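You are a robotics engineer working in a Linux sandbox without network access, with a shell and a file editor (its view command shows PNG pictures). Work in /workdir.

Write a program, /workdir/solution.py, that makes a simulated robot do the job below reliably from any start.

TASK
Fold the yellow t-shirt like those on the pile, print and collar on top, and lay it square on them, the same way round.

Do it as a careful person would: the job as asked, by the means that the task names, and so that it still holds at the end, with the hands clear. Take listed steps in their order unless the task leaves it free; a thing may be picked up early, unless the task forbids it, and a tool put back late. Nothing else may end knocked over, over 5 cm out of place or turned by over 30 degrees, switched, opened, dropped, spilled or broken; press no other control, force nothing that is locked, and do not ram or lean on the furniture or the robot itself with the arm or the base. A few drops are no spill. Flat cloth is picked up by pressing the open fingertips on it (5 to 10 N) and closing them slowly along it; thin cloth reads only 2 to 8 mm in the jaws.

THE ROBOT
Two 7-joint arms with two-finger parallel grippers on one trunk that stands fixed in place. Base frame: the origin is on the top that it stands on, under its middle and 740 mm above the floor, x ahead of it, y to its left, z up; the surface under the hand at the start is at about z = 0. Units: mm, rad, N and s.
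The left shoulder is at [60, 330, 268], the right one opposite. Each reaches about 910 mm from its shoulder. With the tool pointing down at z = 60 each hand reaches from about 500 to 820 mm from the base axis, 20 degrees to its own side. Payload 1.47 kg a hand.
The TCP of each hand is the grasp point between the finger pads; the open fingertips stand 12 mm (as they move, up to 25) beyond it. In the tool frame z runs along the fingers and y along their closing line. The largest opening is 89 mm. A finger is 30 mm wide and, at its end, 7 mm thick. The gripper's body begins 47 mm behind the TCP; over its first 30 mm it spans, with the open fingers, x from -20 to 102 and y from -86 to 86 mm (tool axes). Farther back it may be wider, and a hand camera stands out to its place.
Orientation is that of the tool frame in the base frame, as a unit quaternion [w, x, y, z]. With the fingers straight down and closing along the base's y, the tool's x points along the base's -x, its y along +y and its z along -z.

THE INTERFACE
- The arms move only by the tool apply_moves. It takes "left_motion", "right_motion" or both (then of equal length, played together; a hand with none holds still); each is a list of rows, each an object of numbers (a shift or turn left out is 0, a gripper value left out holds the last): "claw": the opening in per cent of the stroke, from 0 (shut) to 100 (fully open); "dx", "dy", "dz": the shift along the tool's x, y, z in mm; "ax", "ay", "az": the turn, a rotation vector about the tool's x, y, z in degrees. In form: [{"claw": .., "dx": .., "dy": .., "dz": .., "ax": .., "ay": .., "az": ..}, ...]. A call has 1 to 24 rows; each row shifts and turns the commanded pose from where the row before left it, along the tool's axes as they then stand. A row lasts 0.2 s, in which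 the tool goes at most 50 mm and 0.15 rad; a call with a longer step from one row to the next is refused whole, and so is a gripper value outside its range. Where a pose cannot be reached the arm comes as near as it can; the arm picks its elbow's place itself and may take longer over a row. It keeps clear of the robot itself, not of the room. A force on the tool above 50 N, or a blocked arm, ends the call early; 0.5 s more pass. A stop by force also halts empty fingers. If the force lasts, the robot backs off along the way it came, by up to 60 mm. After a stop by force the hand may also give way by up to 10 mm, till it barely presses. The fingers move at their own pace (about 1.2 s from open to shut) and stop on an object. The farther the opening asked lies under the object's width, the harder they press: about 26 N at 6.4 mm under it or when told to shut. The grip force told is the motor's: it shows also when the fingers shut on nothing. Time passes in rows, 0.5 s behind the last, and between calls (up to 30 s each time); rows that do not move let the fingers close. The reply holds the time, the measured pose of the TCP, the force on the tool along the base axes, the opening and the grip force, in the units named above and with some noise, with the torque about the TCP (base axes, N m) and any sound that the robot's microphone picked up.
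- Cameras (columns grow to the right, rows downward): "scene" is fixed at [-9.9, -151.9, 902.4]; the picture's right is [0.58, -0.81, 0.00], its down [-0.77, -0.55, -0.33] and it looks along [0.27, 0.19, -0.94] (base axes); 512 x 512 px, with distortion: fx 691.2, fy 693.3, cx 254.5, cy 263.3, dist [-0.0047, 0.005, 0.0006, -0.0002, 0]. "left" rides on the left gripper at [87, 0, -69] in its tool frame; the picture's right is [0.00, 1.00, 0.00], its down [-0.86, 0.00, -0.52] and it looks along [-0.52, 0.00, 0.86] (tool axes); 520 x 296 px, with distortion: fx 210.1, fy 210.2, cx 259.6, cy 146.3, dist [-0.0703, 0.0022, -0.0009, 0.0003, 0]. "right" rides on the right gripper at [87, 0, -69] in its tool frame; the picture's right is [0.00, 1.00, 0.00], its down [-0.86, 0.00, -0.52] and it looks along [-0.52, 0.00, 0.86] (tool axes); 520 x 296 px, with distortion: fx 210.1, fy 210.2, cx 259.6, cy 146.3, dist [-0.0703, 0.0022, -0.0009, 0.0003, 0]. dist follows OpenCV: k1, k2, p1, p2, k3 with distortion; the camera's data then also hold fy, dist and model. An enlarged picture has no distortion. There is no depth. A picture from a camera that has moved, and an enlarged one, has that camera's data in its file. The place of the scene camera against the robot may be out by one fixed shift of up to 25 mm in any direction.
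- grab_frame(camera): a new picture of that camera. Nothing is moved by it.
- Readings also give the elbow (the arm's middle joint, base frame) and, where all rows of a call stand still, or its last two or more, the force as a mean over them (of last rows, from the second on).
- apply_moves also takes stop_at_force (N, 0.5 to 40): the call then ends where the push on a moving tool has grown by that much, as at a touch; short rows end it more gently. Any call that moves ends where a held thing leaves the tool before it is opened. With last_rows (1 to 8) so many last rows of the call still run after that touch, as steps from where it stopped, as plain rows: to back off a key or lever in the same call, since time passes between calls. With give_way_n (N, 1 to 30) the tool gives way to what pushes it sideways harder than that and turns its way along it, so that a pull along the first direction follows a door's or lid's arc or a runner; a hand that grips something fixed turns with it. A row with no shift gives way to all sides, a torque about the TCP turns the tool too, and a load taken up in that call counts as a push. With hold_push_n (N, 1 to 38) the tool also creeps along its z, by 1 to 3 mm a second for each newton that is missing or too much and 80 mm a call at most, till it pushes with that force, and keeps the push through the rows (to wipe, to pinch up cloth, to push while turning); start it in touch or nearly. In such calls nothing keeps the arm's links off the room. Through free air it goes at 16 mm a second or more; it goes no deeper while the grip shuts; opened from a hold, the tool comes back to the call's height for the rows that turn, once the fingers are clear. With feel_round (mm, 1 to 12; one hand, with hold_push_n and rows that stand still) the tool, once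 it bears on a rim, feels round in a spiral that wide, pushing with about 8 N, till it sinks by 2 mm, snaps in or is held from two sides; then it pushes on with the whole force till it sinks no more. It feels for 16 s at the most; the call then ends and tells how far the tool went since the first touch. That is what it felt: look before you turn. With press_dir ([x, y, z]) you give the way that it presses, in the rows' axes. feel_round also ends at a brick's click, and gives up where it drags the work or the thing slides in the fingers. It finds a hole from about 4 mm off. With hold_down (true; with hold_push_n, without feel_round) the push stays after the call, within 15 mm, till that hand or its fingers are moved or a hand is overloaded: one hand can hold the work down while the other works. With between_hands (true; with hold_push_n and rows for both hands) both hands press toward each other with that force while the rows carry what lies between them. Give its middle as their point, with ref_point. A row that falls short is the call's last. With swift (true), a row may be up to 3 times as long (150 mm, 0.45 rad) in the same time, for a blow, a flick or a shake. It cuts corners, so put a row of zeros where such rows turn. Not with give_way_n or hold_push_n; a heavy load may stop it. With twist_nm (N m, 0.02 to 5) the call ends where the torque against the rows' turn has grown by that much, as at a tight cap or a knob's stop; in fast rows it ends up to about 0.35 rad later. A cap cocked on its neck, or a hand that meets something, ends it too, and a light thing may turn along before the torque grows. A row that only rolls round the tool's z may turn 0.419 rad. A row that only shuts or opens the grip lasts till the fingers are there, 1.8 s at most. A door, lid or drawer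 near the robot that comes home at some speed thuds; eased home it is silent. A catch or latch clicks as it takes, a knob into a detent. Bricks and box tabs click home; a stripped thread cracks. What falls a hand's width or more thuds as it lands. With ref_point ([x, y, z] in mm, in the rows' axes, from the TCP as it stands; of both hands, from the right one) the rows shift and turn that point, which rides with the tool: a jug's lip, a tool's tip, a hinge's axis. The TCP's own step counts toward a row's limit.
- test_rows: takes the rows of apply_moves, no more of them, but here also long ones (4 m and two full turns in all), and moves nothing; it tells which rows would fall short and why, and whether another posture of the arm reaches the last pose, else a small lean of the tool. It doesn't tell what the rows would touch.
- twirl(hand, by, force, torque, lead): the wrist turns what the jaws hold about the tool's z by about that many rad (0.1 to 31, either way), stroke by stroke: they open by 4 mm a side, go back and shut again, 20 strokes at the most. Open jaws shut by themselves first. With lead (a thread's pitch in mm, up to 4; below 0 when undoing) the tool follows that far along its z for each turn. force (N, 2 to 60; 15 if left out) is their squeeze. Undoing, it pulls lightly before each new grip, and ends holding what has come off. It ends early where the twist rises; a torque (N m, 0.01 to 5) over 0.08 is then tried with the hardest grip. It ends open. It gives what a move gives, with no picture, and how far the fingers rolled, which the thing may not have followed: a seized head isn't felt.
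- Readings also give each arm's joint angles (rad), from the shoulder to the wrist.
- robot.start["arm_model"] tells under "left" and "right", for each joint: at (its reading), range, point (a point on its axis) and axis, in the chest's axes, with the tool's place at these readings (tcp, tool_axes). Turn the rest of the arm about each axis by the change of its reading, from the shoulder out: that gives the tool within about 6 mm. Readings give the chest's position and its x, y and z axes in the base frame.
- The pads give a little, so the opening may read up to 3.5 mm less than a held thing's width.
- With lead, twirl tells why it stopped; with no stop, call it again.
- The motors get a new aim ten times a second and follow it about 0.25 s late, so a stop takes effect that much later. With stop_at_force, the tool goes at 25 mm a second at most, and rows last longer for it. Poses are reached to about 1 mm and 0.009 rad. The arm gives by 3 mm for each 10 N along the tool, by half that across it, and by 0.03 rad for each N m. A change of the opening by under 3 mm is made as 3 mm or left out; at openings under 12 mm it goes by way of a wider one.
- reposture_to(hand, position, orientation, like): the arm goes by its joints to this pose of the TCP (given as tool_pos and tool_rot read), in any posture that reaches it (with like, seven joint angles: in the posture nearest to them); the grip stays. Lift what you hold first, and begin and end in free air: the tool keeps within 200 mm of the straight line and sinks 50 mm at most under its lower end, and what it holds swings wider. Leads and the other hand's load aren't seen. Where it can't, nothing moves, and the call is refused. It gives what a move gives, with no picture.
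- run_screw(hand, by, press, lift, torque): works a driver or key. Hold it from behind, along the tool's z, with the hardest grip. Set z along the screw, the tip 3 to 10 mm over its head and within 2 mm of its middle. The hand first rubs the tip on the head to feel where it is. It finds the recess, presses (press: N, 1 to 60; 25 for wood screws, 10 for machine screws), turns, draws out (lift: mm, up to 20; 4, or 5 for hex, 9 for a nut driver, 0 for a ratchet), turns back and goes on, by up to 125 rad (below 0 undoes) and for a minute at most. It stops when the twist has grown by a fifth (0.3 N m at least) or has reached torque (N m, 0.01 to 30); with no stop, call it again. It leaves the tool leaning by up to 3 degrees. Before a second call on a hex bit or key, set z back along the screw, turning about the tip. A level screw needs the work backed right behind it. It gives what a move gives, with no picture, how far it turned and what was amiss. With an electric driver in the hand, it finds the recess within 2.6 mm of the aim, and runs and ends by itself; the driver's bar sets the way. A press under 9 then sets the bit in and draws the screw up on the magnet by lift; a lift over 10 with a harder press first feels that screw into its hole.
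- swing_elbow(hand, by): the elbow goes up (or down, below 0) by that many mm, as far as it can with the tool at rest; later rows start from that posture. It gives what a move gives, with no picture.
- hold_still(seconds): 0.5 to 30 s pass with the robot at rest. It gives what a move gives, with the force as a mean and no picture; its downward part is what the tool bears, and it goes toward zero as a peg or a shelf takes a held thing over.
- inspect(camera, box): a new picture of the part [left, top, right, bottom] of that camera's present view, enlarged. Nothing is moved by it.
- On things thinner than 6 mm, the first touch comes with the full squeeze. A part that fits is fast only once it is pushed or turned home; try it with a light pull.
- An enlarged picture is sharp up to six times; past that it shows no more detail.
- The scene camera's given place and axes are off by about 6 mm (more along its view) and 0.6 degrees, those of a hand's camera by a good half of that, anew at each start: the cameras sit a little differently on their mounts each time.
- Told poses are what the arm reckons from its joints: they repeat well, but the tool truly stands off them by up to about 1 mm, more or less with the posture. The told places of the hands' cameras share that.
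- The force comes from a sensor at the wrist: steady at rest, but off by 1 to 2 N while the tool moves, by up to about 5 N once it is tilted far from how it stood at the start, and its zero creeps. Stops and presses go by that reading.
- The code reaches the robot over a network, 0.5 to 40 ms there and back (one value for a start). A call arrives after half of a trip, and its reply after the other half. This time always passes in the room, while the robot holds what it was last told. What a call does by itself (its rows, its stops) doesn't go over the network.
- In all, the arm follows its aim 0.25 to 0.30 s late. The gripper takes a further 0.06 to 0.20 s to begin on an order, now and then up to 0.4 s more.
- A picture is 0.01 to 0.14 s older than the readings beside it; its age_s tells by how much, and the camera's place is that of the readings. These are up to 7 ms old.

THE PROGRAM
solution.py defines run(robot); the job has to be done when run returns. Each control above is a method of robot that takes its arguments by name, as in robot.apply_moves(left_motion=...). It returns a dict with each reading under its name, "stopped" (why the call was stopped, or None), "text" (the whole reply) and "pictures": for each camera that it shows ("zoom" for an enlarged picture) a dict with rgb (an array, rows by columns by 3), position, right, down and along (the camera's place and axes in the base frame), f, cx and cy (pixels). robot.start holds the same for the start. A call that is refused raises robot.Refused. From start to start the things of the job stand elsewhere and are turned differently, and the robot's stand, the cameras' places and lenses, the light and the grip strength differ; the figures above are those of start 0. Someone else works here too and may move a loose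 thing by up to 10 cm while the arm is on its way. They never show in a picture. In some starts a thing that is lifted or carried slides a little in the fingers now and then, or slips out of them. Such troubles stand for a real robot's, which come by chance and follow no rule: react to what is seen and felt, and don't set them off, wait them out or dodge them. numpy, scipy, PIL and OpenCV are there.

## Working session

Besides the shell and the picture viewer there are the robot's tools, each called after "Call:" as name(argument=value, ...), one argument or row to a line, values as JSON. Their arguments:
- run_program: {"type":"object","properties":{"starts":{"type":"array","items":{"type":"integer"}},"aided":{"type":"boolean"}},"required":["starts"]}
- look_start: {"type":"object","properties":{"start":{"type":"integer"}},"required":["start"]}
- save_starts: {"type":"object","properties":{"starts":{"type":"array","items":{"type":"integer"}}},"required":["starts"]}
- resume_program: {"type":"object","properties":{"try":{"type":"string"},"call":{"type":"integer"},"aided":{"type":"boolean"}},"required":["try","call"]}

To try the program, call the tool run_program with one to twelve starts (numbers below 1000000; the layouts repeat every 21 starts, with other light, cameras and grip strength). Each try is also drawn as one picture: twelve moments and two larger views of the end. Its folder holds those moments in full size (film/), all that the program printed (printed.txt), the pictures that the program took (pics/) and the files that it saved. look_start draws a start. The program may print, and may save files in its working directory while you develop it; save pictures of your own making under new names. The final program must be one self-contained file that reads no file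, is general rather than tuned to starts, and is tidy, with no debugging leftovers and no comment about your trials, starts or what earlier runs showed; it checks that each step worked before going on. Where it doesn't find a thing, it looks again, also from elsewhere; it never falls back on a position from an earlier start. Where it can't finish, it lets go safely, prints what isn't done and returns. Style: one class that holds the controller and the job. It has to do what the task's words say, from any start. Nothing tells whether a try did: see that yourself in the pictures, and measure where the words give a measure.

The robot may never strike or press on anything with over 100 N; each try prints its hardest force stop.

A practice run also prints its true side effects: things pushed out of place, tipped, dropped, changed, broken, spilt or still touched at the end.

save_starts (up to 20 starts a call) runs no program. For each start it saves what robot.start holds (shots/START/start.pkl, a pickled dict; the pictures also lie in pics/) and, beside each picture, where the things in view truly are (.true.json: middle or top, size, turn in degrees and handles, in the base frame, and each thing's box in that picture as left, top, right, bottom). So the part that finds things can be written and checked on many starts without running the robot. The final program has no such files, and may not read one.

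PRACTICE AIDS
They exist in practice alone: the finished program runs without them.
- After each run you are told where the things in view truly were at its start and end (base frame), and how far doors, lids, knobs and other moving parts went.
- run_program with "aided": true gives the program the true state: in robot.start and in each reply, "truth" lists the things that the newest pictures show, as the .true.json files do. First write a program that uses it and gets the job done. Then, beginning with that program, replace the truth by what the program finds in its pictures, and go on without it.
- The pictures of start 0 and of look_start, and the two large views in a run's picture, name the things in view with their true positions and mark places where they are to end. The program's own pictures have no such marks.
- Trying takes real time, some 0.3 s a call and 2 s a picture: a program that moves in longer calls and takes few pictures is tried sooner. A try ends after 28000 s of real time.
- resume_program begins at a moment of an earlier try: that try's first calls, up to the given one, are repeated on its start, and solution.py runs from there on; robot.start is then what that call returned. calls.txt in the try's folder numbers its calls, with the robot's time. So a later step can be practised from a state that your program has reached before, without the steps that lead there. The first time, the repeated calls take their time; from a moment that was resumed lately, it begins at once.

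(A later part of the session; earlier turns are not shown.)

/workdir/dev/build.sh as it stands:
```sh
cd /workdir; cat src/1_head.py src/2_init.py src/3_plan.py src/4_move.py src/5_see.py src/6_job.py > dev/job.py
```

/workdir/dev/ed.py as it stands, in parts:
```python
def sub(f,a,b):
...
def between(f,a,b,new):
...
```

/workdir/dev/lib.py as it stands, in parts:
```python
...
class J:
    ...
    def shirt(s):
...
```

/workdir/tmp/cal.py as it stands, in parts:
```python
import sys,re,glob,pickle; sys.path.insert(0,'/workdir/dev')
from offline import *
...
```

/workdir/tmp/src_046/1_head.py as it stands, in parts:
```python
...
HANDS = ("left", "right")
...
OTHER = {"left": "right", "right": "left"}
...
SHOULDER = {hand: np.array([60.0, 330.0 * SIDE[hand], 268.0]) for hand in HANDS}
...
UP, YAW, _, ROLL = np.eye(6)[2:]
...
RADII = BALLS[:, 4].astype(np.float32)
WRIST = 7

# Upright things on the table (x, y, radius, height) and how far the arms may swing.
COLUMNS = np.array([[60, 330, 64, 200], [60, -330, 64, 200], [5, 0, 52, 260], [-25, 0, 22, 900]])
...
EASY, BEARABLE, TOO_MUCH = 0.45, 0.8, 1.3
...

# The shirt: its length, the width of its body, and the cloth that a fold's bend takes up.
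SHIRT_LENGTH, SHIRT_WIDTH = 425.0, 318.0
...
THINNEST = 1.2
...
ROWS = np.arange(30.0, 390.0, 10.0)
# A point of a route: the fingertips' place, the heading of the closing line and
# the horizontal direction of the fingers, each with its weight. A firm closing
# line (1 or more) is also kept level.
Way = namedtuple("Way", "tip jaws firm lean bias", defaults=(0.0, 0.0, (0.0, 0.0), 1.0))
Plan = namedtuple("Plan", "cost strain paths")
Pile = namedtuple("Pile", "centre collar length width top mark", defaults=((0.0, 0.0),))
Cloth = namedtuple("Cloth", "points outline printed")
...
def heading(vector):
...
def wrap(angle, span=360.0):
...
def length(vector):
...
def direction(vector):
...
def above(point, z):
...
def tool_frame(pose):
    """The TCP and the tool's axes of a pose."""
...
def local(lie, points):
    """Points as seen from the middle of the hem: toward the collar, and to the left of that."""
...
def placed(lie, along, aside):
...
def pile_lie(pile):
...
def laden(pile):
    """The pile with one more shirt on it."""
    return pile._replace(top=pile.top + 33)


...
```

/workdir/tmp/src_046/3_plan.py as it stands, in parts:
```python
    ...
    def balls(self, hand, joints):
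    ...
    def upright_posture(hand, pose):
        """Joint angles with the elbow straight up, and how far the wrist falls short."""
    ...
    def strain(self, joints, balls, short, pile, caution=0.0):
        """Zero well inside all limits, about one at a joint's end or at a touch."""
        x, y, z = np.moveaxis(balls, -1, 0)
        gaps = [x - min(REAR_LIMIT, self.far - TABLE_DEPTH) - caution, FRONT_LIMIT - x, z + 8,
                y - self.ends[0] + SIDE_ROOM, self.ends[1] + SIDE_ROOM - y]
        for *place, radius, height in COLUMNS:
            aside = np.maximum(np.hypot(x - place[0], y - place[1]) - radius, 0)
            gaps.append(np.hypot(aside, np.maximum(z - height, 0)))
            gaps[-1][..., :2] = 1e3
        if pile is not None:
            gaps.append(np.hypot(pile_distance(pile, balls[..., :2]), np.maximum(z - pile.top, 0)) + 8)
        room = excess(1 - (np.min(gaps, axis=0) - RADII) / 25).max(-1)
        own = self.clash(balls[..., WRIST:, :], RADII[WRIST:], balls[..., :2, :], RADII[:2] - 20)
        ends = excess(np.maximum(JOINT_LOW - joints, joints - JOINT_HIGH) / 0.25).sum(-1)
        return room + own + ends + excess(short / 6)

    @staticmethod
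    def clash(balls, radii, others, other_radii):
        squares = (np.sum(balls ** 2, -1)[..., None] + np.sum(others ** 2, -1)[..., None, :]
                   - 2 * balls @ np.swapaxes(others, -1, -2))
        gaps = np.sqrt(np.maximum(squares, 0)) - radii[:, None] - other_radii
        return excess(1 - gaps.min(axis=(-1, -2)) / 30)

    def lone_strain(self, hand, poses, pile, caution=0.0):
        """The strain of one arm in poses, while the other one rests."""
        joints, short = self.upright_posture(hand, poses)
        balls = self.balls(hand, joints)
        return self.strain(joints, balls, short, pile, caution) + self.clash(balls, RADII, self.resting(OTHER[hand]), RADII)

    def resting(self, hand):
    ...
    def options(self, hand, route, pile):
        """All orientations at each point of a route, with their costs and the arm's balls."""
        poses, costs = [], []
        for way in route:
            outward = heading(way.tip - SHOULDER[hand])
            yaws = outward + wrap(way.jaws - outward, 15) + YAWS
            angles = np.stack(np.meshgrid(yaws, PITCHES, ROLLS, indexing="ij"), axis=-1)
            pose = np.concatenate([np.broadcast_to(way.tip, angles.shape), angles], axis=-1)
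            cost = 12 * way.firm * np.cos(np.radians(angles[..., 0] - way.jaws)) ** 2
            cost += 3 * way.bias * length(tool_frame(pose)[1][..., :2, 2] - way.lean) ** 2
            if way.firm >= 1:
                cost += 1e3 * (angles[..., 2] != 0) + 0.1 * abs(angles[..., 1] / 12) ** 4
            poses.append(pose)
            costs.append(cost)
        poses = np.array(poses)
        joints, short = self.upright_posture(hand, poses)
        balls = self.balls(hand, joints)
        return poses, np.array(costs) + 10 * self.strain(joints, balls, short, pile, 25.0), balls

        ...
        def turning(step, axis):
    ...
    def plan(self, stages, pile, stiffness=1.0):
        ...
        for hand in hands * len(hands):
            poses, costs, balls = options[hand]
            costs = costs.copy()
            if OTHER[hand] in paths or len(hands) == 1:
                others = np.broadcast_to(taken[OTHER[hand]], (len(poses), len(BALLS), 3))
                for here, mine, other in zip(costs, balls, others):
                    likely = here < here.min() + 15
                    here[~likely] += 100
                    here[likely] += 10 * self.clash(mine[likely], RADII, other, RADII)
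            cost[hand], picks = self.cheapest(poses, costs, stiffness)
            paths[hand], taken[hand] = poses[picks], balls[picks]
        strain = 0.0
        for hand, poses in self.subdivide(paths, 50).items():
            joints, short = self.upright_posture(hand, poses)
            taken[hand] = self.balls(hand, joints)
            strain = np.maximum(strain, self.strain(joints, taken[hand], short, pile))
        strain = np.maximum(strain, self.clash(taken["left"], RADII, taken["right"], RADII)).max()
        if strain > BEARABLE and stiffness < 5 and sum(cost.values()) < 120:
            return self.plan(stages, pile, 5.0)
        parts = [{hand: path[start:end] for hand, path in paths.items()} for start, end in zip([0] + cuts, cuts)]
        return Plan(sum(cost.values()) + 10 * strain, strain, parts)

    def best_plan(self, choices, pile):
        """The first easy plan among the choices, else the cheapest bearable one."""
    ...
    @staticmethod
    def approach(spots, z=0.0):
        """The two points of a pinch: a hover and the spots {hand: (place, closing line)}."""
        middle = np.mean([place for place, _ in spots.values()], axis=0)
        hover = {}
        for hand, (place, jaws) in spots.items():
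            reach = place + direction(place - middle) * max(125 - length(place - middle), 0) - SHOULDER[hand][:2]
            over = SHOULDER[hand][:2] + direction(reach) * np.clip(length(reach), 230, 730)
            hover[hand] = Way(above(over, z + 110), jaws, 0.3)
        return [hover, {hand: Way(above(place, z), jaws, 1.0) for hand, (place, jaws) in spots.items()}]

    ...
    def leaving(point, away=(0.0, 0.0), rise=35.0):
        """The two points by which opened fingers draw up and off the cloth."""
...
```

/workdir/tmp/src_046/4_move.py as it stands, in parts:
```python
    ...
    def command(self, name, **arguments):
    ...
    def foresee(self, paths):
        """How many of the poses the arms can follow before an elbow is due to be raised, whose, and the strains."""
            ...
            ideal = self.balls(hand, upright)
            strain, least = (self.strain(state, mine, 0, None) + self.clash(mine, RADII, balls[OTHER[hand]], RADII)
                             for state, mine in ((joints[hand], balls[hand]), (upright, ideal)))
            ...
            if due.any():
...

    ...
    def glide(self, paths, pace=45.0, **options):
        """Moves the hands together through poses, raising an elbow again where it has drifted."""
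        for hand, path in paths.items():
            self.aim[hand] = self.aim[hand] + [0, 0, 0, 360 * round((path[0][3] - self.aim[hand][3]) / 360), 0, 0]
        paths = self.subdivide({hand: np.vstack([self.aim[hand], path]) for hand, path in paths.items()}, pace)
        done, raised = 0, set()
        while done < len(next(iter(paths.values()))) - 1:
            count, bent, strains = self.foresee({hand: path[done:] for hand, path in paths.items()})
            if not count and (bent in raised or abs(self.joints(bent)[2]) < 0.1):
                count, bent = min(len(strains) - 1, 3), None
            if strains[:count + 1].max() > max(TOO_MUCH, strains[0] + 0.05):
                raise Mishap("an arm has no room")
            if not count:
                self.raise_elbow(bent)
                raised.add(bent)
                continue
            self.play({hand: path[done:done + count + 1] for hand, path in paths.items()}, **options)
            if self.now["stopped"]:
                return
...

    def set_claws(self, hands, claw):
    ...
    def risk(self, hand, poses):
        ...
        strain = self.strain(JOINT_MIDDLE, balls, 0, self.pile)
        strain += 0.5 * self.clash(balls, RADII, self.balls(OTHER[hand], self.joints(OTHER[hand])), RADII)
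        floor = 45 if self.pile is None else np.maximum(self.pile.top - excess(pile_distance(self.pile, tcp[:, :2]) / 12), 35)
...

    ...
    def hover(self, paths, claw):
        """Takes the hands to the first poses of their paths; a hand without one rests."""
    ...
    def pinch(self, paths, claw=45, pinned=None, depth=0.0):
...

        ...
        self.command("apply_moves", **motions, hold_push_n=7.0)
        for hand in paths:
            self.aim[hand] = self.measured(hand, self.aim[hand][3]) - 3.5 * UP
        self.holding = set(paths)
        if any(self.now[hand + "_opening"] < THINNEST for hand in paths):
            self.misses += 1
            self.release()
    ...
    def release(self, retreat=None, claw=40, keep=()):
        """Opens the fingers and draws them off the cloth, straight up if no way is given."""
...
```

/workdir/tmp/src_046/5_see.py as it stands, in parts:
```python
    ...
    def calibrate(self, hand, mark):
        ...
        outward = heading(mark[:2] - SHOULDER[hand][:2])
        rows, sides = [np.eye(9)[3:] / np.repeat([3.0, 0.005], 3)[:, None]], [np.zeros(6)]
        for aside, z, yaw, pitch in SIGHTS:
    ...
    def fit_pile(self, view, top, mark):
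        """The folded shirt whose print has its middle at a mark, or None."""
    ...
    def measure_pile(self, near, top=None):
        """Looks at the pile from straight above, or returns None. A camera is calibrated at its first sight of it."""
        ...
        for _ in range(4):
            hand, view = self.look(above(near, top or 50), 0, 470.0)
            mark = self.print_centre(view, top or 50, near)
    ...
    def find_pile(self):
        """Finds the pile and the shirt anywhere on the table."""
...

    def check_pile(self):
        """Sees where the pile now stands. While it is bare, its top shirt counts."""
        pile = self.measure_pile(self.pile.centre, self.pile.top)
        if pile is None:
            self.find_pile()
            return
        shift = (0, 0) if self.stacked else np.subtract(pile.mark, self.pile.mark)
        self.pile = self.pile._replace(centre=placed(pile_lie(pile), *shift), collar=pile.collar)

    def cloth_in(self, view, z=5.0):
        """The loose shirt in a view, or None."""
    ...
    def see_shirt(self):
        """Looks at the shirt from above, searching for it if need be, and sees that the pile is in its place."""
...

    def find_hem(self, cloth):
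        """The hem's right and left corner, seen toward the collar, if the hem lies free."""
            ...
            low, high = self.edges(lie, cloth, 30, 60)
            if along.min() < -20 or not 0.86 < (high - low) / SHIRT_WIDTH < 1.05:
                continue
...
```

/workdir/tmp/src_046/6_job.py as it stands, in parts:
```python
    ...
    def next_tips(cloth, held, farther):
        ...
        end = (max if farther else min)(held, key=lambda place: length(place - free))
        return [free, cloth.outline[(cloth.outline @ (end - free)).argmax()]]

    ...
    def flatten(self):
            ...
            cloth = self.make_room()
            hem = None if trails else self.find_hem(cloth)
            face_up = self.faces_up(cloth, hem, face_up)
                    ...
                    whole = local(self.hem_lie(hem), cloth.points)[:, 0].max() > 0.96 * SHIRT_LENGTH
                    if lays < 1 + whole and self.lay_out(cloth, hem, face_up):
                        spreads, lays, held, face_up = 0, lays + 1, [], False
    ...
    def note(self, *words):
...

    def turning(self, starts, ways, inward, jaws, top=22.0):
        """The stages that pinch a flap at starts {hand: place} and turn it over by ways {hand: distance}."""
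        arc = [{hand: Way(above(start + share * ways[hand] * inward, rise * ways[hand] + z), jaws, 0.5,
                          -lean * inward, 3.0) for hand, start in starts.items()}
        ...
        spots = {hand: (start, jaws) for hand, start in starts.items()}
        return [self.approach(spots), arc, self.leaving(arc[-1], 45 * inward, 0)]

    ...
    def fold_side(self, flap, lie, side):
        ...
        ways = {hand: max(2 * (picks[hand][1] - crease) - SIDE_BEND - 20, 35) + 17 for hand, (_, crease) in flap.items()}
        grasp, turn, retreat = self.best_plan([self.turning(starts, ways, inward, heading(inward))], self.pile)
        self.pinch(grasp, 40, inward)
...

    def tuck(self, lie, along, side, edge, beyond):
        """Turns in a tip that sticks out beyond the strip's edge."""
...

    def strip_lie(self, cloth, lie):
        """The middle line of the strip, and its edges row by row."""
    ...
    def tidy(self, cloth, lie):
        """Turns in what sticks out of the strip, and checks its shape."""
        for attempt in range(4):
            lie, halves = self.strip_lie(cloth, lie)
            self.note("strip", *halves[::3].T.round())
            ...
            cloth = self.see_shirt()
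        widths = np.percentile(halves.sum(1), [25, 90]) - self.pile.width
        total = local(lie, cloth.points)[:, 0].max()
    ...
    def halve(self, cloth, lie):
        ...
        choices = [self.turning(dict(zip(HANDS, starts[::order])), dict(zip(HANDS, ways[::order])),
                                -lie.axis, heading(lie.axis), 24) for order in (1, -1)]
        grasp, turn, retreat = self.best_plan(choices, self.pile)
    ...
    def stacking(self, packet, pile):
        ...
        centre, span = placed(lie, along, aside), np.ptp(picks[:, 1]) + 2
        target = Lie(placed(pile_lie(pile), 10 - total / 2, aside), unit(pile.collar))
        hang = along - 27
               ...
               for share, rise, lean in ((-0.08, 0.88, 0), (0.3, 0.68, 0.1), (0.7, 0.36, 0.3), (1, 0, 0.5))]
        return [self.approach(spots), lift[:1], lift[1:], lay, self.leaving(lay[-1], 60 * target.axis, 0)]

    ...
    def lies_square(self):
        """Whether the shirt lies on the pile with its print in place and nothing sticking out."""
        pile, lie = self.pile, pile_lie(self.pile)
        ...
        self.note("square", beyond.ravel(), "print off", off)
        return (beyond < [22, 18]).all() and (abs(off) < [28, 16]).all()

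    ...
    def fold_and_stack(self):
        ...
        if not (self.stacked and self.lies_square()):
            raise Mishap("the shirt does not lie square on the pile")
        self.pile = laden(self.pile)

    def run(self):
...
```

```bash
cd /workdir; cat > tmp/e2.py <<'EOF'
import sys; sys.path.insert(0,'/workdir/dev')
from ed import *
# clearance to the other arm's shoulder
sub('1_head.py','WRIST = 7\n','WRIST = 7\nSHY_RADII = RADII + np.pad([18, 6], (0, len(RADII) - 2)).astype(np.float32)\n')
sub('3_plan.py','''        own = self.clash(balls[..., WRIST:, :], RADII[WRIST:], balls[..., :2, :], RADII[:2] - 20)''','''        own = self.clash(balls[..., WRIST:, :], balls[..., :2, :], RADII[WRIST:], RADII[:2] - 20)''')
sub('3_plan.py','def clash(balls, radii, others, other_radii):\n','def clash(balls, others, radii=SHY_RADII, other_radii=SHY_RADII):\n')
sub('3_plan.py','self.clash(balls, RADII, self.resting(OTHER[hand]), RADII)','self.clash(balls, self.resting(OTHER[hand]))')
sub('3_plan.py','self.clash(mine[likely], RADII, other, RADII)','self.clash(mine[likely], other)')
sub('3_plan.py','self.clash(taken["left"], RADII, taken["right"], RADII)','self.clash(taken["left"], taken["right"])')
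sub('4_move.py','self.clash(mine, RADII, balls[OTHER[hand]], RADII)','self.clash(mine, balls[OTHER[hand]], RADII, RADII)')
sub('4_move.py','self.clash(balls, RADII, self.balls(OTHER[hand], self.joints(OTHER[hand])), RADII)','self.clash(balls, self.balls(OTHER[hand], self.joints(OTHER[hand])), RADII, RADII)')
# tilt in the plan
sub('1_head.py','''A firm closing
# line (1 or more) is also kept level.''','''A firm closing
# line (1 or more) is also kept level, or rises in the direction of the fingers.''')
sub('3_plan.py','''            cost += 3 * way.bias * length(tool_frame(pose)[1][..., :2, 2] - way.lean) ** 2
            if way.firm >= 1:
                cost += 1e3 * (angles[..., 2] != 0) + 0.1 * abs(angles[..., 1] / 12) ** 4
''','''            axes = tool_frame(pose)[1]
            cost += 3 * way.bias * length(axes[..., :2, 2] - way.lean) ** 2
            if way.firm >= 1:
                rising = axes[..., 2, 1] * (axes[..., :2, 1] @ way.lean) > 0
                cost += 1e3 * ((angles[..., 2] != 0) & ~rising) + 0.1 * abs(angles[..., 1] / 12) ** 4
''')
sub('3_plan.py','def approach(spots, z=0.0):','def approach(spots, z=0.0, lean=(0.0, 0.0)):')
sub('3_plan.py','Way(above(place, z), jaws, 1.0) for','Way(above(place, z), jaws, 1.0, lean, 1 + 28 * length(lean))\n                        for')
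between('4_move.py','        for hand, path in paths.items():\n            sign = 0','        for hand in paths:\n            self.aim[hand] = self.measured','''        for hand, path in paths.items():
            level = path[-1] - path[-1, 5] * ROLL
            sign = 0 if pinned is None else np.sign(tool_frame(level)[1][:2, 1] @ pinned)
            tilts = np.arange(0.0, 21.0, 2.0)
            joints, short = self.upright_posture(hand, level - np.outer(tilts, sign * ROLL))
            most = tilts[self.strain(joints, self.balls(hand, joints), short, None) < BEARABLE].max(initial=0)
            poses = level - np.outer(np.minimum(np.degrees(depth / (2 * halves + 1)), most), sign * ROLL)
            finger = sign * halves[:, None] * tool_frame(poses)[1][..., 1]
            poses[:, :3] += finger[0] - finger
            starts[hand] = poses[0] + np.outer([45, 9 + depth / 2 + 15 * abs(np.sin(np.radians(level[4])))], UP)
            motions[hand + "_motion"] = [dict(row, claw=float(now)) for row, now in zip(self.rows(poses), claws[1:])]
        self.glide(starts)
        self.command("apply_moves", **motions, hold_push_n=7.0)
        stopped = self.now["stopped"]
        self.set_claws([hand for hand in paths if self.now[hand + "_opening"] > 9], 0)
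''')
sub('4_move.py','''        if any(self.now[hand + "_opening"] < THINNEST for hand in paths):
            self.misses''','''        if stopped or any(self.now[hand + "_opening"] < THINNEST for hand in paths):
            self.misses''')
sub('6_job.py','def turning(self, starts, ways, inward, jaws, top=22.0):','def turning(self, starts, ways, inward, top=22.0, tilt=0.0):')
sub('6_job.py','''        arc = [{hand: Way(above(start + share * ways[hand] * inward, rise * ways[hand] + z), jaws, 0.5,''','''        jaws = heading(inward)
        arc = [{hand: Way(above(start + share * ways[hand] * inward, rise * ways[hand] + z), jaws, 0.5,''')
sub('6_job.py','return [self.approach(spots), arc,','return [self.approach(spots, 0.0, tilt * inward), arc,')
sub('6_job.py','self.turning(starts, ways, inward, heading(inward))','self.turning(starts, ways, inward)')
sub('6_job.py','-lie.axis, heading(lie.axis), 24)','-lie.axis, 24, 0.2)')
sub('6_job.py','return [self.approach(spots), lift[:1],','return [self.approach(spots, 0.0, -0.38 * lie.axis), lift[:1],')
sub('6_job.py','10 - total / 2, aside)','6 - total / 2, aside)')
# tuck
between('6_job.py','    def tuck(','    def strip_lie(','''    def tuck(self, lie, along, side, tip):
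        """Takes the tip of a sleeve that sticks out over the strip's edge, and lays it farther in."""
        jaws, choices = heading(lie.axis), []
        for hand in sorted(HANDS, key=lambda hand: length(SHOULDER[hand][:2] - placed(lie, along, 0))):
            arc = [{hand: Way(above(placed(lie, along, side * (tip - way)), z), jaws, 0.5)}
                   for way, z in ((12, 40), (50, 55), (85, 36))]
            spot = placed(lie, along, side * (tip - 5))
            choices.append([self.approach({hand: (spot, jaws)}, 11.0), arc, self.leaving(arc[-1], rise=25)])
        grasp, arc, retreat = self.best_plan(choices, self.pile)
        self.hover(grasp, 60)
        self.glide(grasp, 30)
        self.set_claws(grasp, 0)
        self.holding = set(grasp)
        with suppress(Mishap):
            self.glide(arc, 20)
        self.release(retreat, 35)

''')
between('6_job.py','        for attempt in range(4):\n            lie, halves','        widths =','''        for attempt in range(3):
            lie, halves = self.strip_lie(cloth, lie)
            self.note("strip", *halves[::3].T.round())
            beyond = np.minimum(halves - ndimage.grey_opening(halves, (9, 1)), halves - self.pile.width / 2)
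            row, column = np.unravel_index(beyond.argmax(), halves.shape)
            if beyond.max() < 8 or ROWS[row] < SHIRT_LENGTH / 2 or attempt == 2:
                break
            self.tuck(lie, ROWS[row], 2 * column - 1, halves[row, column])
            cloth = self.see_shirt()
''')
# flatten
sub('6_job.py','''        return [free, cloth.outline[(cloth.outline @ (end - free)).argmax()]]''','''        distances = length(cloth.outline - end)
        near = cloth.outline[distances < distances.min() + 70]
        return [free, near[(near @ direction(end - cloth.points.mean(0))).argmax()]]''')
sub('5_see.py','def find_hem(self, cloth):','def find_hem(self, cloth, narrowest=0.86):')
sub('5_see.py','not 0.86 < (high - low)','not narrowest < (high - low)')
sub('6_job.py','hem = None if trails else self.find_hem(cloth)','hem = None if trails else self.find_hem(cloth, 0.74 if spreads == 3 else 0.86)')
sub('6_job.py','''                    if lays < 1 + whole and self.lay_out''','''                    taut = length(hem[0] - hem[1]) > 0.86 * SHIRT_WIDTH
                    if taut and lays < 1 + whole and self.lay_out''')
# pile
sub('1_head.py','"centre collar length width top mark", defaults=((0.0, 0.0),))','"centre collar length width top mark skew", defaults=((0.0, 0.0), 0.0))')
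sub('1_head.py','# The shirt: its length','# About how high the pile is.\nPILE_HEIGHT = 60.0\n\n# The shirt: its length')
sub('5_see.py','''        rows, sides = [np.eye(9)[3:] / np.repeat([3.0, 0.005], 3)[:, None]], [np.zeros(6)]''','''        spreads = np.array([2.0, 3.0, 3.0, 4.0, 0.005, 0.005, 0.005])
        rows, sides = [np.eye(9)[2:] / spreads[:, None]], [np.eye(7)[0] * PILE_HEIGHT / spreads]''')
import re
s=open('/workdir/src/5_see.py').read().replace('top or 50','top or PILE_HEIGHT'); open('/workdir/src/5_see.py','w').write(s)
between('5_see.py','    def check_pile(','    def cloth_in(','''    def check_pile(self):
        """Sees where the pile now stands, by the print and the heading of its top shirt."""
        seen = self.measure_pile(self.pile.centre, self.pile.top)
        if seen is None:
            self.find_pile()
            return
        pile = self.pile._replace(centre=placed(pile_lie(seen), *seen.mark), collar=seen.collar - self.pile.skew + seen.skew)
        self.pile = pile._replace(centre=placed(pile_lie(pile), *np.negative(pile.mark)))

''')
sub('6_job.py','''        return (beyond < [22, 18]).all() and (abs(off) < [28, 16]).all()''','''        seen = self.fit_pile(view, pile.top + 28, mark)
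        if seen is None or (beyond > [22, 18]).any() or (abs(off) > [28, 16]).any():
            return False
        self.pile = laden(pile)._replace(mark=local(lie, mark), skew=wrap(seen.collar - pile.collar))
        return True''')
sub('6_job.py','''on the pile")
        self.pile = laden(self.pile)
''','''on the pile")
''')
sub('6_job.py','''        """Whether the shirt lies on the pile with its print in place and nothing sticking out."""''','''        """Whether the shirt lies on the pile with its print in place and nothing sticking out; it then joins the pile."""''')
sub('1_head.py','pile.top + 33)','pile.top + 28)')
EOF
python tmp/e2.py && bash dev/build.sh; grep -n "clash" dev/*.py | grep -v "^dev/job.py" | cut -c1-200; sed -n '/def measure_pile/,/def find_pile/p' src/5_see.py
```

```text
    def measure_pile(self, near, top=None):
        """Looks at the pile from straight above, or returns None. A camera is calibrated at its first sight of it."""
        pile = None
        for _ in range(4):
            hand, view = self.look(above(near, top or PILE_HEIGHT), 0, 470.0)
            mark = self.print_centre(view, top or PILE_HEIGHT, near)
            if mark is None:
                return None
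            if top is None or (hand not in self.mounts and not self.stacked):
                top = self.calibrate(hand, above(mark, top or PILE_HEIGHT)) or top
                continue
            pile = self.fit_pile(view, top, mark)
            if pile is None and self.pile and length(mark - near) < 170:
                return self.pile._replace(centre=mark - placed(pile_lie(self.pile), *self.pile.mark) + self.pile.centre)
            if pile is None or length(pile.centre - near) < 70:
                break
            near = pile.centre
        return pile

    def find_pile(self):
```

```bash
cd /workdir; ls; wc -l src/*; cat src/1_head.py src/2_init.py
```

```text
dev
pics
runs
shots
solution.py
src
start0
tmp
  186 src/1_head.py
   17 src/2_init.py
  244 src/3_plan.py
  229 src/4_move.py
  299 src/5_see.py
  615 src/6_job.py
 1590 total
"""Spreads a crumpled t-shirt, folds it with two hands and lays it on the pile.

Lengths are in mm and angles in degrees, but for joint angles (rad). A pose is
[x, y, z, yaw, pitch, roll] of the shut fingertips; at zero angles the fingers
point down and the hand's camera is on the far side.
"""
from collections import namedtuple
from contextlib import suppress
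from heapq import heappop, heappush
from itertools import product

import cv2
import numpy as np
from scipy import ndimage
from scipy.spatial.transform import Rotation

HANDS = ("left", "right")
SIDE = {"left": 1, "right": -1}
OTHER = {"left": "right", "right": "left"}

# The arms. The left one counts joints 1, 3, 5 and 7 the other way round.
SHOULDER = {hand: np.array([60.0, 330.0 * SIDE[hand], 268.0]) for hand in HANDS}
SENSE = {"left": np.array([-1, 1, -1, 1, -1, 1, -1]), "right": np.ones(7)}
LINKS = np.array([[0, 0, 0], [0, 0, 0], [52.5, 0, 293], [-77.5, 0, 342.5],
                  [0, 0, 0], [-76, 0, 0], [0, 0, 247]])
FLANGE = np.diag([-1.0, -1.0, 1.0])
JOINT_LOW = np.array([-2.5, -1.7, -2.5, 0.9, -2.0, 0.3, -2.8])
JOINT_HIGH = np.array([2.5, 1.8, 2.5, 2.9, 2.0, 2.5, 2.8])
JOINT_MIDDLE = (JOINT_LOW + JOINT_HIGH) / 2
FINGER, STROKE = 25.0, 89.0
UP, YAW, _, ROLL = np.eye(6)[2:]

# Balls that cover an arm: link, centre in that link's axes, radius.
BALLS = np.array([
    [2, 0, 0, 0, 78], [2, 0, 0, 110, 60], [2, 10, 0, 205, 58], [3, 0, 0, 0, 62],
    [3, -60, 0, 85, 55], [3, -77, 0, 170, 48], [3, -77, 0, 255, 50], [5, 0, 0, 0, 55],
    [6, 0, 0, 0, 50], [6, 0, 0, 65, 46], [6, 0, 20, 130, 42], [6, 0, -20, 130, 42],
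    [6, 0, 42, 188, 24], [6, 0, -42, 188, 24], [6, -50, 0, 140, 24], [6, -85, 0, 175, 26]])
RADII = BALLS[:, 4].astype(np.float32)
WRIST = 7
SHY_RADII = RADII + np.pad([18, 6], (0, len(RADII) - 2)).astype(np.float32)

# Upright things on the table (x, y, radius, height) and how far the arms may swing.
COLUMNS = np.array([[60, 330, 64, 200], [60, -330, 64, 200], [5, 0, 52, 260], [-25, 0, 22, 900]])
REAR_LIMIT, FRONT_LIMIT, SIDE_ROOM, TABLE_DEPTH = -150.0, 665.0, 250.0, 730.0

# The tool orientations among which a path is chosen.
YAWS = np.arange(-180, 181, 15.0)
PITCHES = np.arange(-60, 61, 12.0)
ROLLS = np.arange(-36, 37, 12.0)

# Strains: what is sought in placing things, what a plan may have, and where a move is given up.
EASY, BEARABLE, TOO_MUCH = 0.45, 0.8, 1.3

# Sights from which a hand's camera is calibrated: its way aside from the print, its height, yaw and pitch.
SIGHTS = ((0, 470, -75, -24), (0, 470, 75, -24), (0, 270, 0, -30), (150, 400, 0, -42), (-150, 540, 0, -12))
EYE = np.array([87.0, 0.0, -69.0 - FINGER])

# The grid on which pictures are laid flat.
CELL = 2.0
ORIGIN = np.array([0.0, -960.0])
GRID = (360, 1060)

# About how high the pile is.
PILE_HEIGHT = 60.0

# The shirt: its length, the width of its body, and the cloth that a fold's bend takes up.
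SHIRT_LENGTH, SHIRT_WIDTH = 425.0, 318.0
SIDE_BEND, MIDDLE_BEND = 18.0, 30.0

# How often the job is begun anew before it is given up, and the moves to spread the shirt each time.
ROUNDS, SPREAD_MOVES = 4, 18

# The pile is pushed by whole steps. Ways to lean against it: camera behind or not, lean, cost.
PUSH_STEP = 20.0
LEANS = ((1, 12, 0.0), (1, 6, 0.2), (0, 15, 0.5), (0, 24, 1.0))

# Jaws that read less than this hold no cloth.
THINNEST = 1.2

# Where along the folded strip its edges are measured.
ROWS = np.arange(30.0, 390.0, 10.0)

# A point of a route: the fingertips' place, the heading of the closing line and
# the horizontal direction of the fingers, each with its weight. A firm closing
# line (1 or more) is also kept level, or rises in the direction of the fingers.
Way = namedtuple("Way", "tip jaws firm lean bias", defaults=(0.0, 0.0, (0.0, 0.0), 1.0))
Plan = namedtuple("Plan", "cost strain paths")
Pile = namedtuple("Pile", "centre collar length width top mark skew", defaults=((0.0, 0.0), 0.0))
Cloth = namedtuple("Cloth", "points outline printed")
Lie = namedtuple("Lie", "origin axis")
Packet = namedtuple("Packet", "lie picks length")
Push = namedtuple("Push", "hand pose step cost works")


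class Mishap(Exception):
    """A step did not work out."""


class Blocked(Mishap):
    """An arm has no free way, and has not moved."""


class Miss(Mishap):
    """The fingers shut beside the cloth, which lies much as before."""


def unit(angle):
    return np.array([np.cos(np.radians(angle)), np.sin(np.radians(angle))])


def heading(vector):
    vector = np.asarray(vector)
    return np.degrees(np.arctan2(vector[..., 1], vector[..., 0]))


def wrap(angle, span=360.0):
    return (angle + span / 2) % span - span / 2


def length(vector):
    return np.sqrt(np.sum(np.square(vector), axis=-1))


def direction(vector):
    return vector / (length(vector)[..., None] + 1e-9)


def across(vector):
    return np.array([-vector[1], vector[0]])


def above(point, z):
    return np.array([point[0], point[1], z], float)


def excess(amount):
    return np.square(np.maximum(amount, 0))


def spin(axis, angle):
    """Rotation matrices about one coordinate axis; angle in rad."""
    first, second = (axis + 1) % 3, (axis + 2) % 3
    matrix = np.zeros(np.shape(angle) + (3, 3))
    matrix[..., axis, axis] = 1
    matrix[..., first, first] = matrix[..., second, second] = np.cos(angle)
    matrix[..., second, first] = np.sin(angle)
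    matrix[..., first, second] = -matrix[..., second, first]
    return matrix


def tool_frame(pose):
    """The TCP and the tool's axes of a pose."""
    yaw, pitch, roll = np.moveaxis(np.radians(pose[..., 3:]), -1, 0)
    axes = spin(2, yaw) @ spin(1, pitch) @ spin(0, roll + np.pi)
    return pose[..., :3] - FINGER * axes[..., 2], axes


def local(lie, points):
    """Points as seen from the middle of the hem: toward the collar, and to the left of that."""
    return (points - lie.origin) @ np.array([lie.axis, across(lie.axis)]).T


def placed(lie, along, aside):
    return lie.origin + along * lie.axis + aside * across(lie.axis)


def pile_lie(pile):
    return Lie(pile.centre, unit(pile.collar))


def pile_corners(pile, margin=0.0):
    return np.array([placed(pile_lie(pile), a * (pile.length / 2 + margin), b * (pile.width / 2 + margin))
                     for a, b in ((1, 1), (1, -1), (-1, -1), (-1, 1))])


def laden(pile):
    """The pile with one more shirt on it."""
    return pile._replace(top=pile.top + 28)


def pile_distance(pile, points):
    """How far points lie outside the pile's outline."""
    return length(np.maximum(abs(local(pile_lie(pile), points)) - [pile.length / 2, pile.width / 2], 0))


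class ShirtFolder:
    """The controller of both arms, and the job."""

    def __init__(self, robot):
        self.robot = robot
        self.now = robot.hold_still(seconds=0.5)
        self.aim = {hand: self.measured(hand) for hand in HANDS}
        self.cells = ORIGIN + CELL * np.moveaxis(np.indices(GRID), 0, -1)
        self.far, self.ends = 600.0, (-400.0, 600.0)
        self.mounts = {}
        self.pile = None
        self.home = None
        self.spot = np.array([330.0, 0.0])
        self.holding = set()
        self.misses = 0
        self.stacked = False
```

```bash
cd /workdir; cat src/3_plan.py
```

```text
    # ------------------------------------------------------------------ kinematics

    @staticmethod
    def chain(hand, joints):
        """The place and the axes of each link, and the TCP."""
        axes, place = np.eye(3), SHOULDER[hand] + np.zeros(joints.shape[:-1] + (3,))
        places, turns = [], []
        for index, link in enumerate(LINKS):
            axes = axes @ spin(2 - index % 2, joints[..., index])
            places.append(place)
            turns.append(axes)
            place = place + axes @ link
        return places, turns, place

    def balls(self, hand, joints):
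        places, turns, _ = self.chain(hand, joints)
        return np.stack([places[link] + turns[link] @ np.array(centre, float)
                         for link, *centre, _ in BALLS], axis=-2).astype(np.float32)

    @staticmethod
    def upright_posture(hand, pose):
        """Joint angles with the elbow straight up, and how far the wrist falls short."""
        tcp, axes = tool_frame(pose)
        along = axes[..., 2]
        hub = tcp - LINKS[6, 2] * along - SHOULDER[hand]
        upper, fore = length(LINKS[2]), length(LINKS[3])
        upper_kink, fore_kink = np.arctan2(LINKS[2:4, 0], LINKS[2:4, 2])
        forearm, wrist = hub * [1, 1, 0], hub
        for _ in range(5):
            before = wrist
            wrist = hub + LINKS[5, 0] * direction(forearm - along * np.sum(forearm * along, -1)[..., None])
            span = length(wrist)
            swing = np.arctan2(wrist[..., 1], wrist[..., 0])
            bend = np.arccos(np.clip((span ** 2 - upper ** 2 - fore ** 2) / (2 * upper * fore), -1, 1))
            rise = np.arccos(np.clip((upper ** 2 + span ** 2 - fore ** 2) / (2 * upper * span), -1, 1))
            shoulder = np.arctan2(length(wrist[..., :2]), wrist[..., 2]) - rise - upper_kink
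            elbow = bend + upper_kink - fore_kink
            frame = spin(2, swing) @ spin(1, shoulder + elbow)
            forearm = frame[..., 2]
        rest = np.swapaxes(frame, -1, -2) @ axes @ FLANGE
        twist = swing - np.radians(pose[..., 3])
        twist = twist + wrap(np.arctan2(rest[..., 2, 1], -rest[..., 2, 0]) - twist, 2 * np.pi)
        joints = np.stack([swing, shoulder, 0 * swing, elbow, np.arctan2(rest[..., 1, 2], rest[..., 0, 2]),
                           np.arccos(np.clip(rest[..., 2, 2], -1, 1)), twist], axis=-1)
        return joints, np.maximum(span - upper - fore, 0) + length(wrist - before)

    def track(self, hand, joints, poses):
        """The joint angles through which the arm's own controller follows poses."""
        states = []
        for tcp, axes in zip(*tool_frame(poses)):
            for _ in range(2):
                places, turns, now = self.chain(hand, joints)
                miss = axes @ FLANGE @ turns[6].T
                miss = np.r_[(tcp - now) / 300, (miss - miss.T)[[2, 0, 1], [1, 2, 0]] / 2]
                pins = np.array([turn[:, 2 - index % 2] for index, turn in enumerate(turns)])
                rates = np.hstack([np.cross(pins, now - places) / 300, pins])
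                step = rates @ np.linalg.solve(rates.T @ rates + 1e-4 * np.eye(6), miss)
                joints = joints + np.clip(step, -0.3, 0.3)
            states.append(joints)
        return np.array(states)

    # -------------------------------------------------------------------- planning

    def strain(self, joints, balls, short, pile, caution=0.0):
        """Zero well inside all limits, about one at a joint's end or at a touch."""
        x, y, z = np.moveaxis(balls, -1, 0)
        gaps = [x - min(REAR_LIMIT, self.far - TABLE_DEPTH) - caution, FRONT_LIMIT - x, z + 8,
                y - self.ends[0] + SIDE_ROOM, self.ends[1] + SIDE_ROOM - y]
        for *place, radius, height in COLUMNS:
            aside = np.maximum(np.hypot(x - place[0], y - place[1]) - radius, 0)
            gaps.append(np.hypot(aside, np.maximum(z - height, 0)))
            gaps[-1][..., :2] = 1e3
        if pile is not None:
            gaps.append(np.hypot(pile_distance(pile, balls[..., :2]), np.maximum(z - pile.top, 0)) + 8)
        room = excess(1 - (np.min(gaps, axis=0) - RADII) / 25).max(-1)
        own = self.clash(balls[..., WRIST:, :], balls[..., :2, :], RADII[WRIST:], RADII[:2] - 20)
        ends = excess(np.maximum(JOINT_LOW - joints, joints - JOINT_HIGH) / 0.25).sum(-1)
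        return room + own + ends + excess(short / 6)

    @staticmethod
    def clash(balls, others, radii=SHY_RADII, other_radii=SHY_RADII):
        squares = (np.sum(balls ** 2, -1)[..., None] + np.sum(others ** 2, -1)[..., None, :]
                   - 2 * balls @ np.swapaxes(others, -1, -2))
        gaps = np.sqrt(np.maximum(squares, 0)) - radii[:, None] - other_radii
        return excess(1 - gaps.min(axis=(-1, -2)) / 30)

    def lone_strain(self, hand, poses, pile, caution=0.0):
        """The strain of one arm in poses, while the other one rests."""
        joints, short = self.upright_posture(hand, poses)
        balls = self.balls(hand, joints)
        return self.strain(joints, balls, short, pile, caution) + self.clash(balls, self.resting(OTHER[hand]))

    def resting(self, hand):
        return self.balls(hand, self.upright_posture(hand, self.rest_pose(hand))[0])

    def options(self, hand, route, pile):
        """All orientations at each point of a route, with their costs and the arm's balls."""
        poses, costs = [], []
        for way in route:
            outward = heading(way.tip - SHOULDER[hand])
            yaws = outward + wrap(way.jaws - outward, 15) + YAWS
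            angles = np.stack(np.meshgrid(yaws, PITCHES, ROLLS, indexing="ij"), axis=-1)
            pose = np.concatenate([np.broadcast_to(way.tip, angles.shape), angles], axis=-1)
            cost = 12 * way.firm * np.cos(np.radians(angles[..., 0] - way.jaws)) ** 2
            axes = tool_frame(pose)[1]
            cost += 3 * way.bias * length(axes[..., :2, 2] - way.lean) ** 2
            if way.firm >= 1:
                rising = axes[..., 2, 1] * (axes[..., :2, 1] @ way.lean) > 0
                cost += 1e3 * ((angles[..., 2] != 0) & ~rising) + 0.1 * abs(angles[..., 1] / 12) ** 4
            poses.append(pose)
            costs.append(cost)
        poses = np.array(poses)
        joints, short = self.upright_posture(hand, poses)
        balls = self.balls(hand, joints)
        return poses, np.array(costs) + 10 * self.strain(joints, balls, short, pile, 25.0), balls

    @staticmethod
    def cheapest(poses, costs, stiffness):
        """The cheapest sequence of orientations: its cost and its indices."""
        def turning(step, axis):
            before, after = (np.moveaxis(poses[k, ..., 3 + axis], axis, 0)[:, 0, 0] for k in (step - 1, step))
            way = length(poses[step, 0, 0, 0, :3] - poses[step - 1, 0, 0, 0, :3])
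            return stiffness * (after[:, None] - before) ** 2 * (0.02, 0.05, 0.05)[axis] / (way + 30)

        totals = [costs[0]]
        for step in range(1, len(poses)):
            total = totals[-1]
            for axis in range(3):
                total = (np.moveaxis(total, axis, -1)[..., None, :] + turning(step, axis)).min(-1)
                total = np.moveaxis(total, -1, axis)
            totals.append(total + costs[step])
        picks = [np.unravel_index(totals[-1].argmin(), totals[-1].shape)]
        for step in range(len(poses) - 1, 0, -1):
            total = totals[step - 1] + sum(np.ix_(*[turning(step, axis)[picks[0][axis]] for axis in range(3)]))
            picks.insert(0, np.unravel_index(total.argmin(), total.shape))
        return totals[-1].min(), (np.arange(len(poses)), *np.transpose(picks))

    @staticmethod
    def subdivide(paths, pace):
        """Cuts paths of equal length into steps that one row can make."""
        poses = np.array(list(paths.values()))
        parts = [poses[:, :1]]
        for start, end in zip(np.moveaxis(poses[:, :-1], 1, 0), np.moveaxis(poses[:, 1:], 1, 0)):
            change = end - start
            turn = np.hypot(abs(change[:, 3]) + abs(change[:, 5]) * 0.9, change[:, 4]).max()
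            turn = max(turn, np.hypot(change[:, 3], abs(change[:, 4]) + abs(change[:, 5])).max())
            count = int(max(length(change[:, :3]).max() / pace, turn / 8.0, 0.01) + 0.999)
            parts.append(start[:, None] + change[:, None] * np.arange(1, count + 1)[:, None] / count)
        return dict(zip(paths, np.concatenate(parts, axis=1)))

    @staticmethod
    def part_way(start, end, share):
        return end._replace(tip=start.tip + share * (end.tip - start.tip), firm=min(start.firm, end.firm),
                            jaws=start.jaws + share * wrap(end.jaws - start.jaws, 180))

    def plan(self, stages, pile, stiffness=1.0):
        """Chooses the orientations for stages, each a list of points {hand: Way}.

        An arm that has no part in them is taken to rest.
        """
        points, cuts = [], []
        for stage in stages:
            for point in stage:
                last = points[-1] if points else point
                count = int(max(length(point[hand].tip - last[hand].tip) for hand in point) / 125) + 1
                points += [{hand: self.part_way(last[hand], way, step / count) for hand, way in point.items()}
                           for step in range(1, count)] + [point]
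            cuts.append(len(points))
        hands = list(points[0])
        options = {hand: self.options(hand, [point[hand] for point in points], pile) for hand in hands}
        taken = {hand: self.resting(hand)[None] for hand in HANDS}
        paths, cost = {}, {}
        for hand in hands * len(hands):
            poses, costs, balls = options[hand]
            costs = costs.copy()
            if OTHER[hand] in paths or len(hands) == 1:
                others = np.broadcast_to(taken[OTHER[hand]], (len(poses), len(BALLS), 3))
                for here, mine, other in zip(costs, balls, others):
                    likely = here < here.min() + 15
                    here[~likely] += 100
                    here[likely] += 10 * self.clash(mine[likely], other)
            cost[hand], picks = self.cheapest(poses, costs, stiffness)
            paths[hand], taken[hand] = poses[picks], balls[picks]
        strain = 0.0
        for hand, poses in self.subdivide(paths, 50).items():
            joints, short = self.upright_posture(hand, poses)
            taken[hand] = self.balls(hand, joints)
            strain = np.maximum(strain, self.strain(joints, taken[hand], short, pile))
        strain = np.maximum(strain, self.clash(taken["left"], taken["right"])).max()
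        if strain > BEARABLE and stiffness < 5 and sum(cost.values()) < 120:
            return self.plan(stages, pile, 5.0)
        parts = [{hand: path[start:end] for hand, path in paths.items()} for start, end in zip([0] + cuts, cuts)]
        return Plan(sum(cost.values()) + 10 * strain, strain, parts)

    def best_plan(self, choices, pile):
        """The first easy plan among the choices, else the cheapest bearable one."""
        plans = []
        for stages in choices:
            plans.append(self.plan(stages, pile))
            if plans[-1].strain < 0.2 and plans[-1].cost < 10:
                break
        plans = [plan for plan in plans if plan.strain < BEARABLE]
        if not plans:
            raise Mishap("the arms cannot reach")
        return min(plans, key=lambda plan: plan.cost).paths

    @staticmethod
    def rest_pose(hand):
        return np.array([400.0, 440.0 * SIDE[hand], 260.0, 0.0, 0.0, 0.0])

    @staticmethod
    def pair(centre, z, line, span, jaws=(90, 90), firm=0.1, lean=(0.0, 0.0), bias=1.0):
        """Both hands on a level line, which heads from the right one to the left one."""
        return {hand: Way(above(centre + SIDE[hand] * span / 2 * unit(line), z), line + turn, firm, lean, bias)
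                for hand, turn in zip(HANDS, jaws)}

    def wheel(self, centres, z, lines, span):
        """Both hands going from one centre to another while their line turns."""
        count = int(max(abs(lines[1] - lines[0]) / 30, length(centres[1] - centres[0]) / 125)) + 2
        return [self.pair(centre, z, line, span, firm=0.3)
                for centre, line in zip(np.linspace(*centres, count), np.linspace(*lines, count))]

    @staticmethod
    def approach(spots, z=0.0, lean=(0.0, 0.0)):
        """The two points of a pinch: a hover and the spots {hand: (place, closing line)}."""
        middle = np.mean([place for place, _ in spots.values()], axis=0)
        hover = {}
        for hand, (place, jaws) in spots.items():
            reach = place + direction(place - middle) * max(125 - length(place - middle), 0) - SHOULDER[hand][:2]
            over = SHOULDER[hand][:2] + direction(reach) * np.clip(length(reach), 230, 730)
            hover[hand] = Way(above(over, z + 110), jaws, 0.3)
        return [hover, {hand: Way(above(place, z), jaws, 1.0, lean, 1 + 28 * length(lean))
                        for hand, (place, jaws) in spots.items()}]

    @staticmethod
    def leaving(point, away=(0.0, 0.0), rise=35.0):
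        """The two points by which opened fingers draw up and off the cloth."""
        return [{hand: way._replace(tip=way.tip + above(away, rise)) for hand, way in point.items()},
                {hand: Way(way.tip + above(away, 100), way.jaws, bias=0.3) for hand, way in point.items()}]

    @staticmethod
    def shifted(paths, shifts):
        return {hand: path + np.r_[shifts[hand], 0, 0, 0, 0] for hand, path in paths.items()}
```

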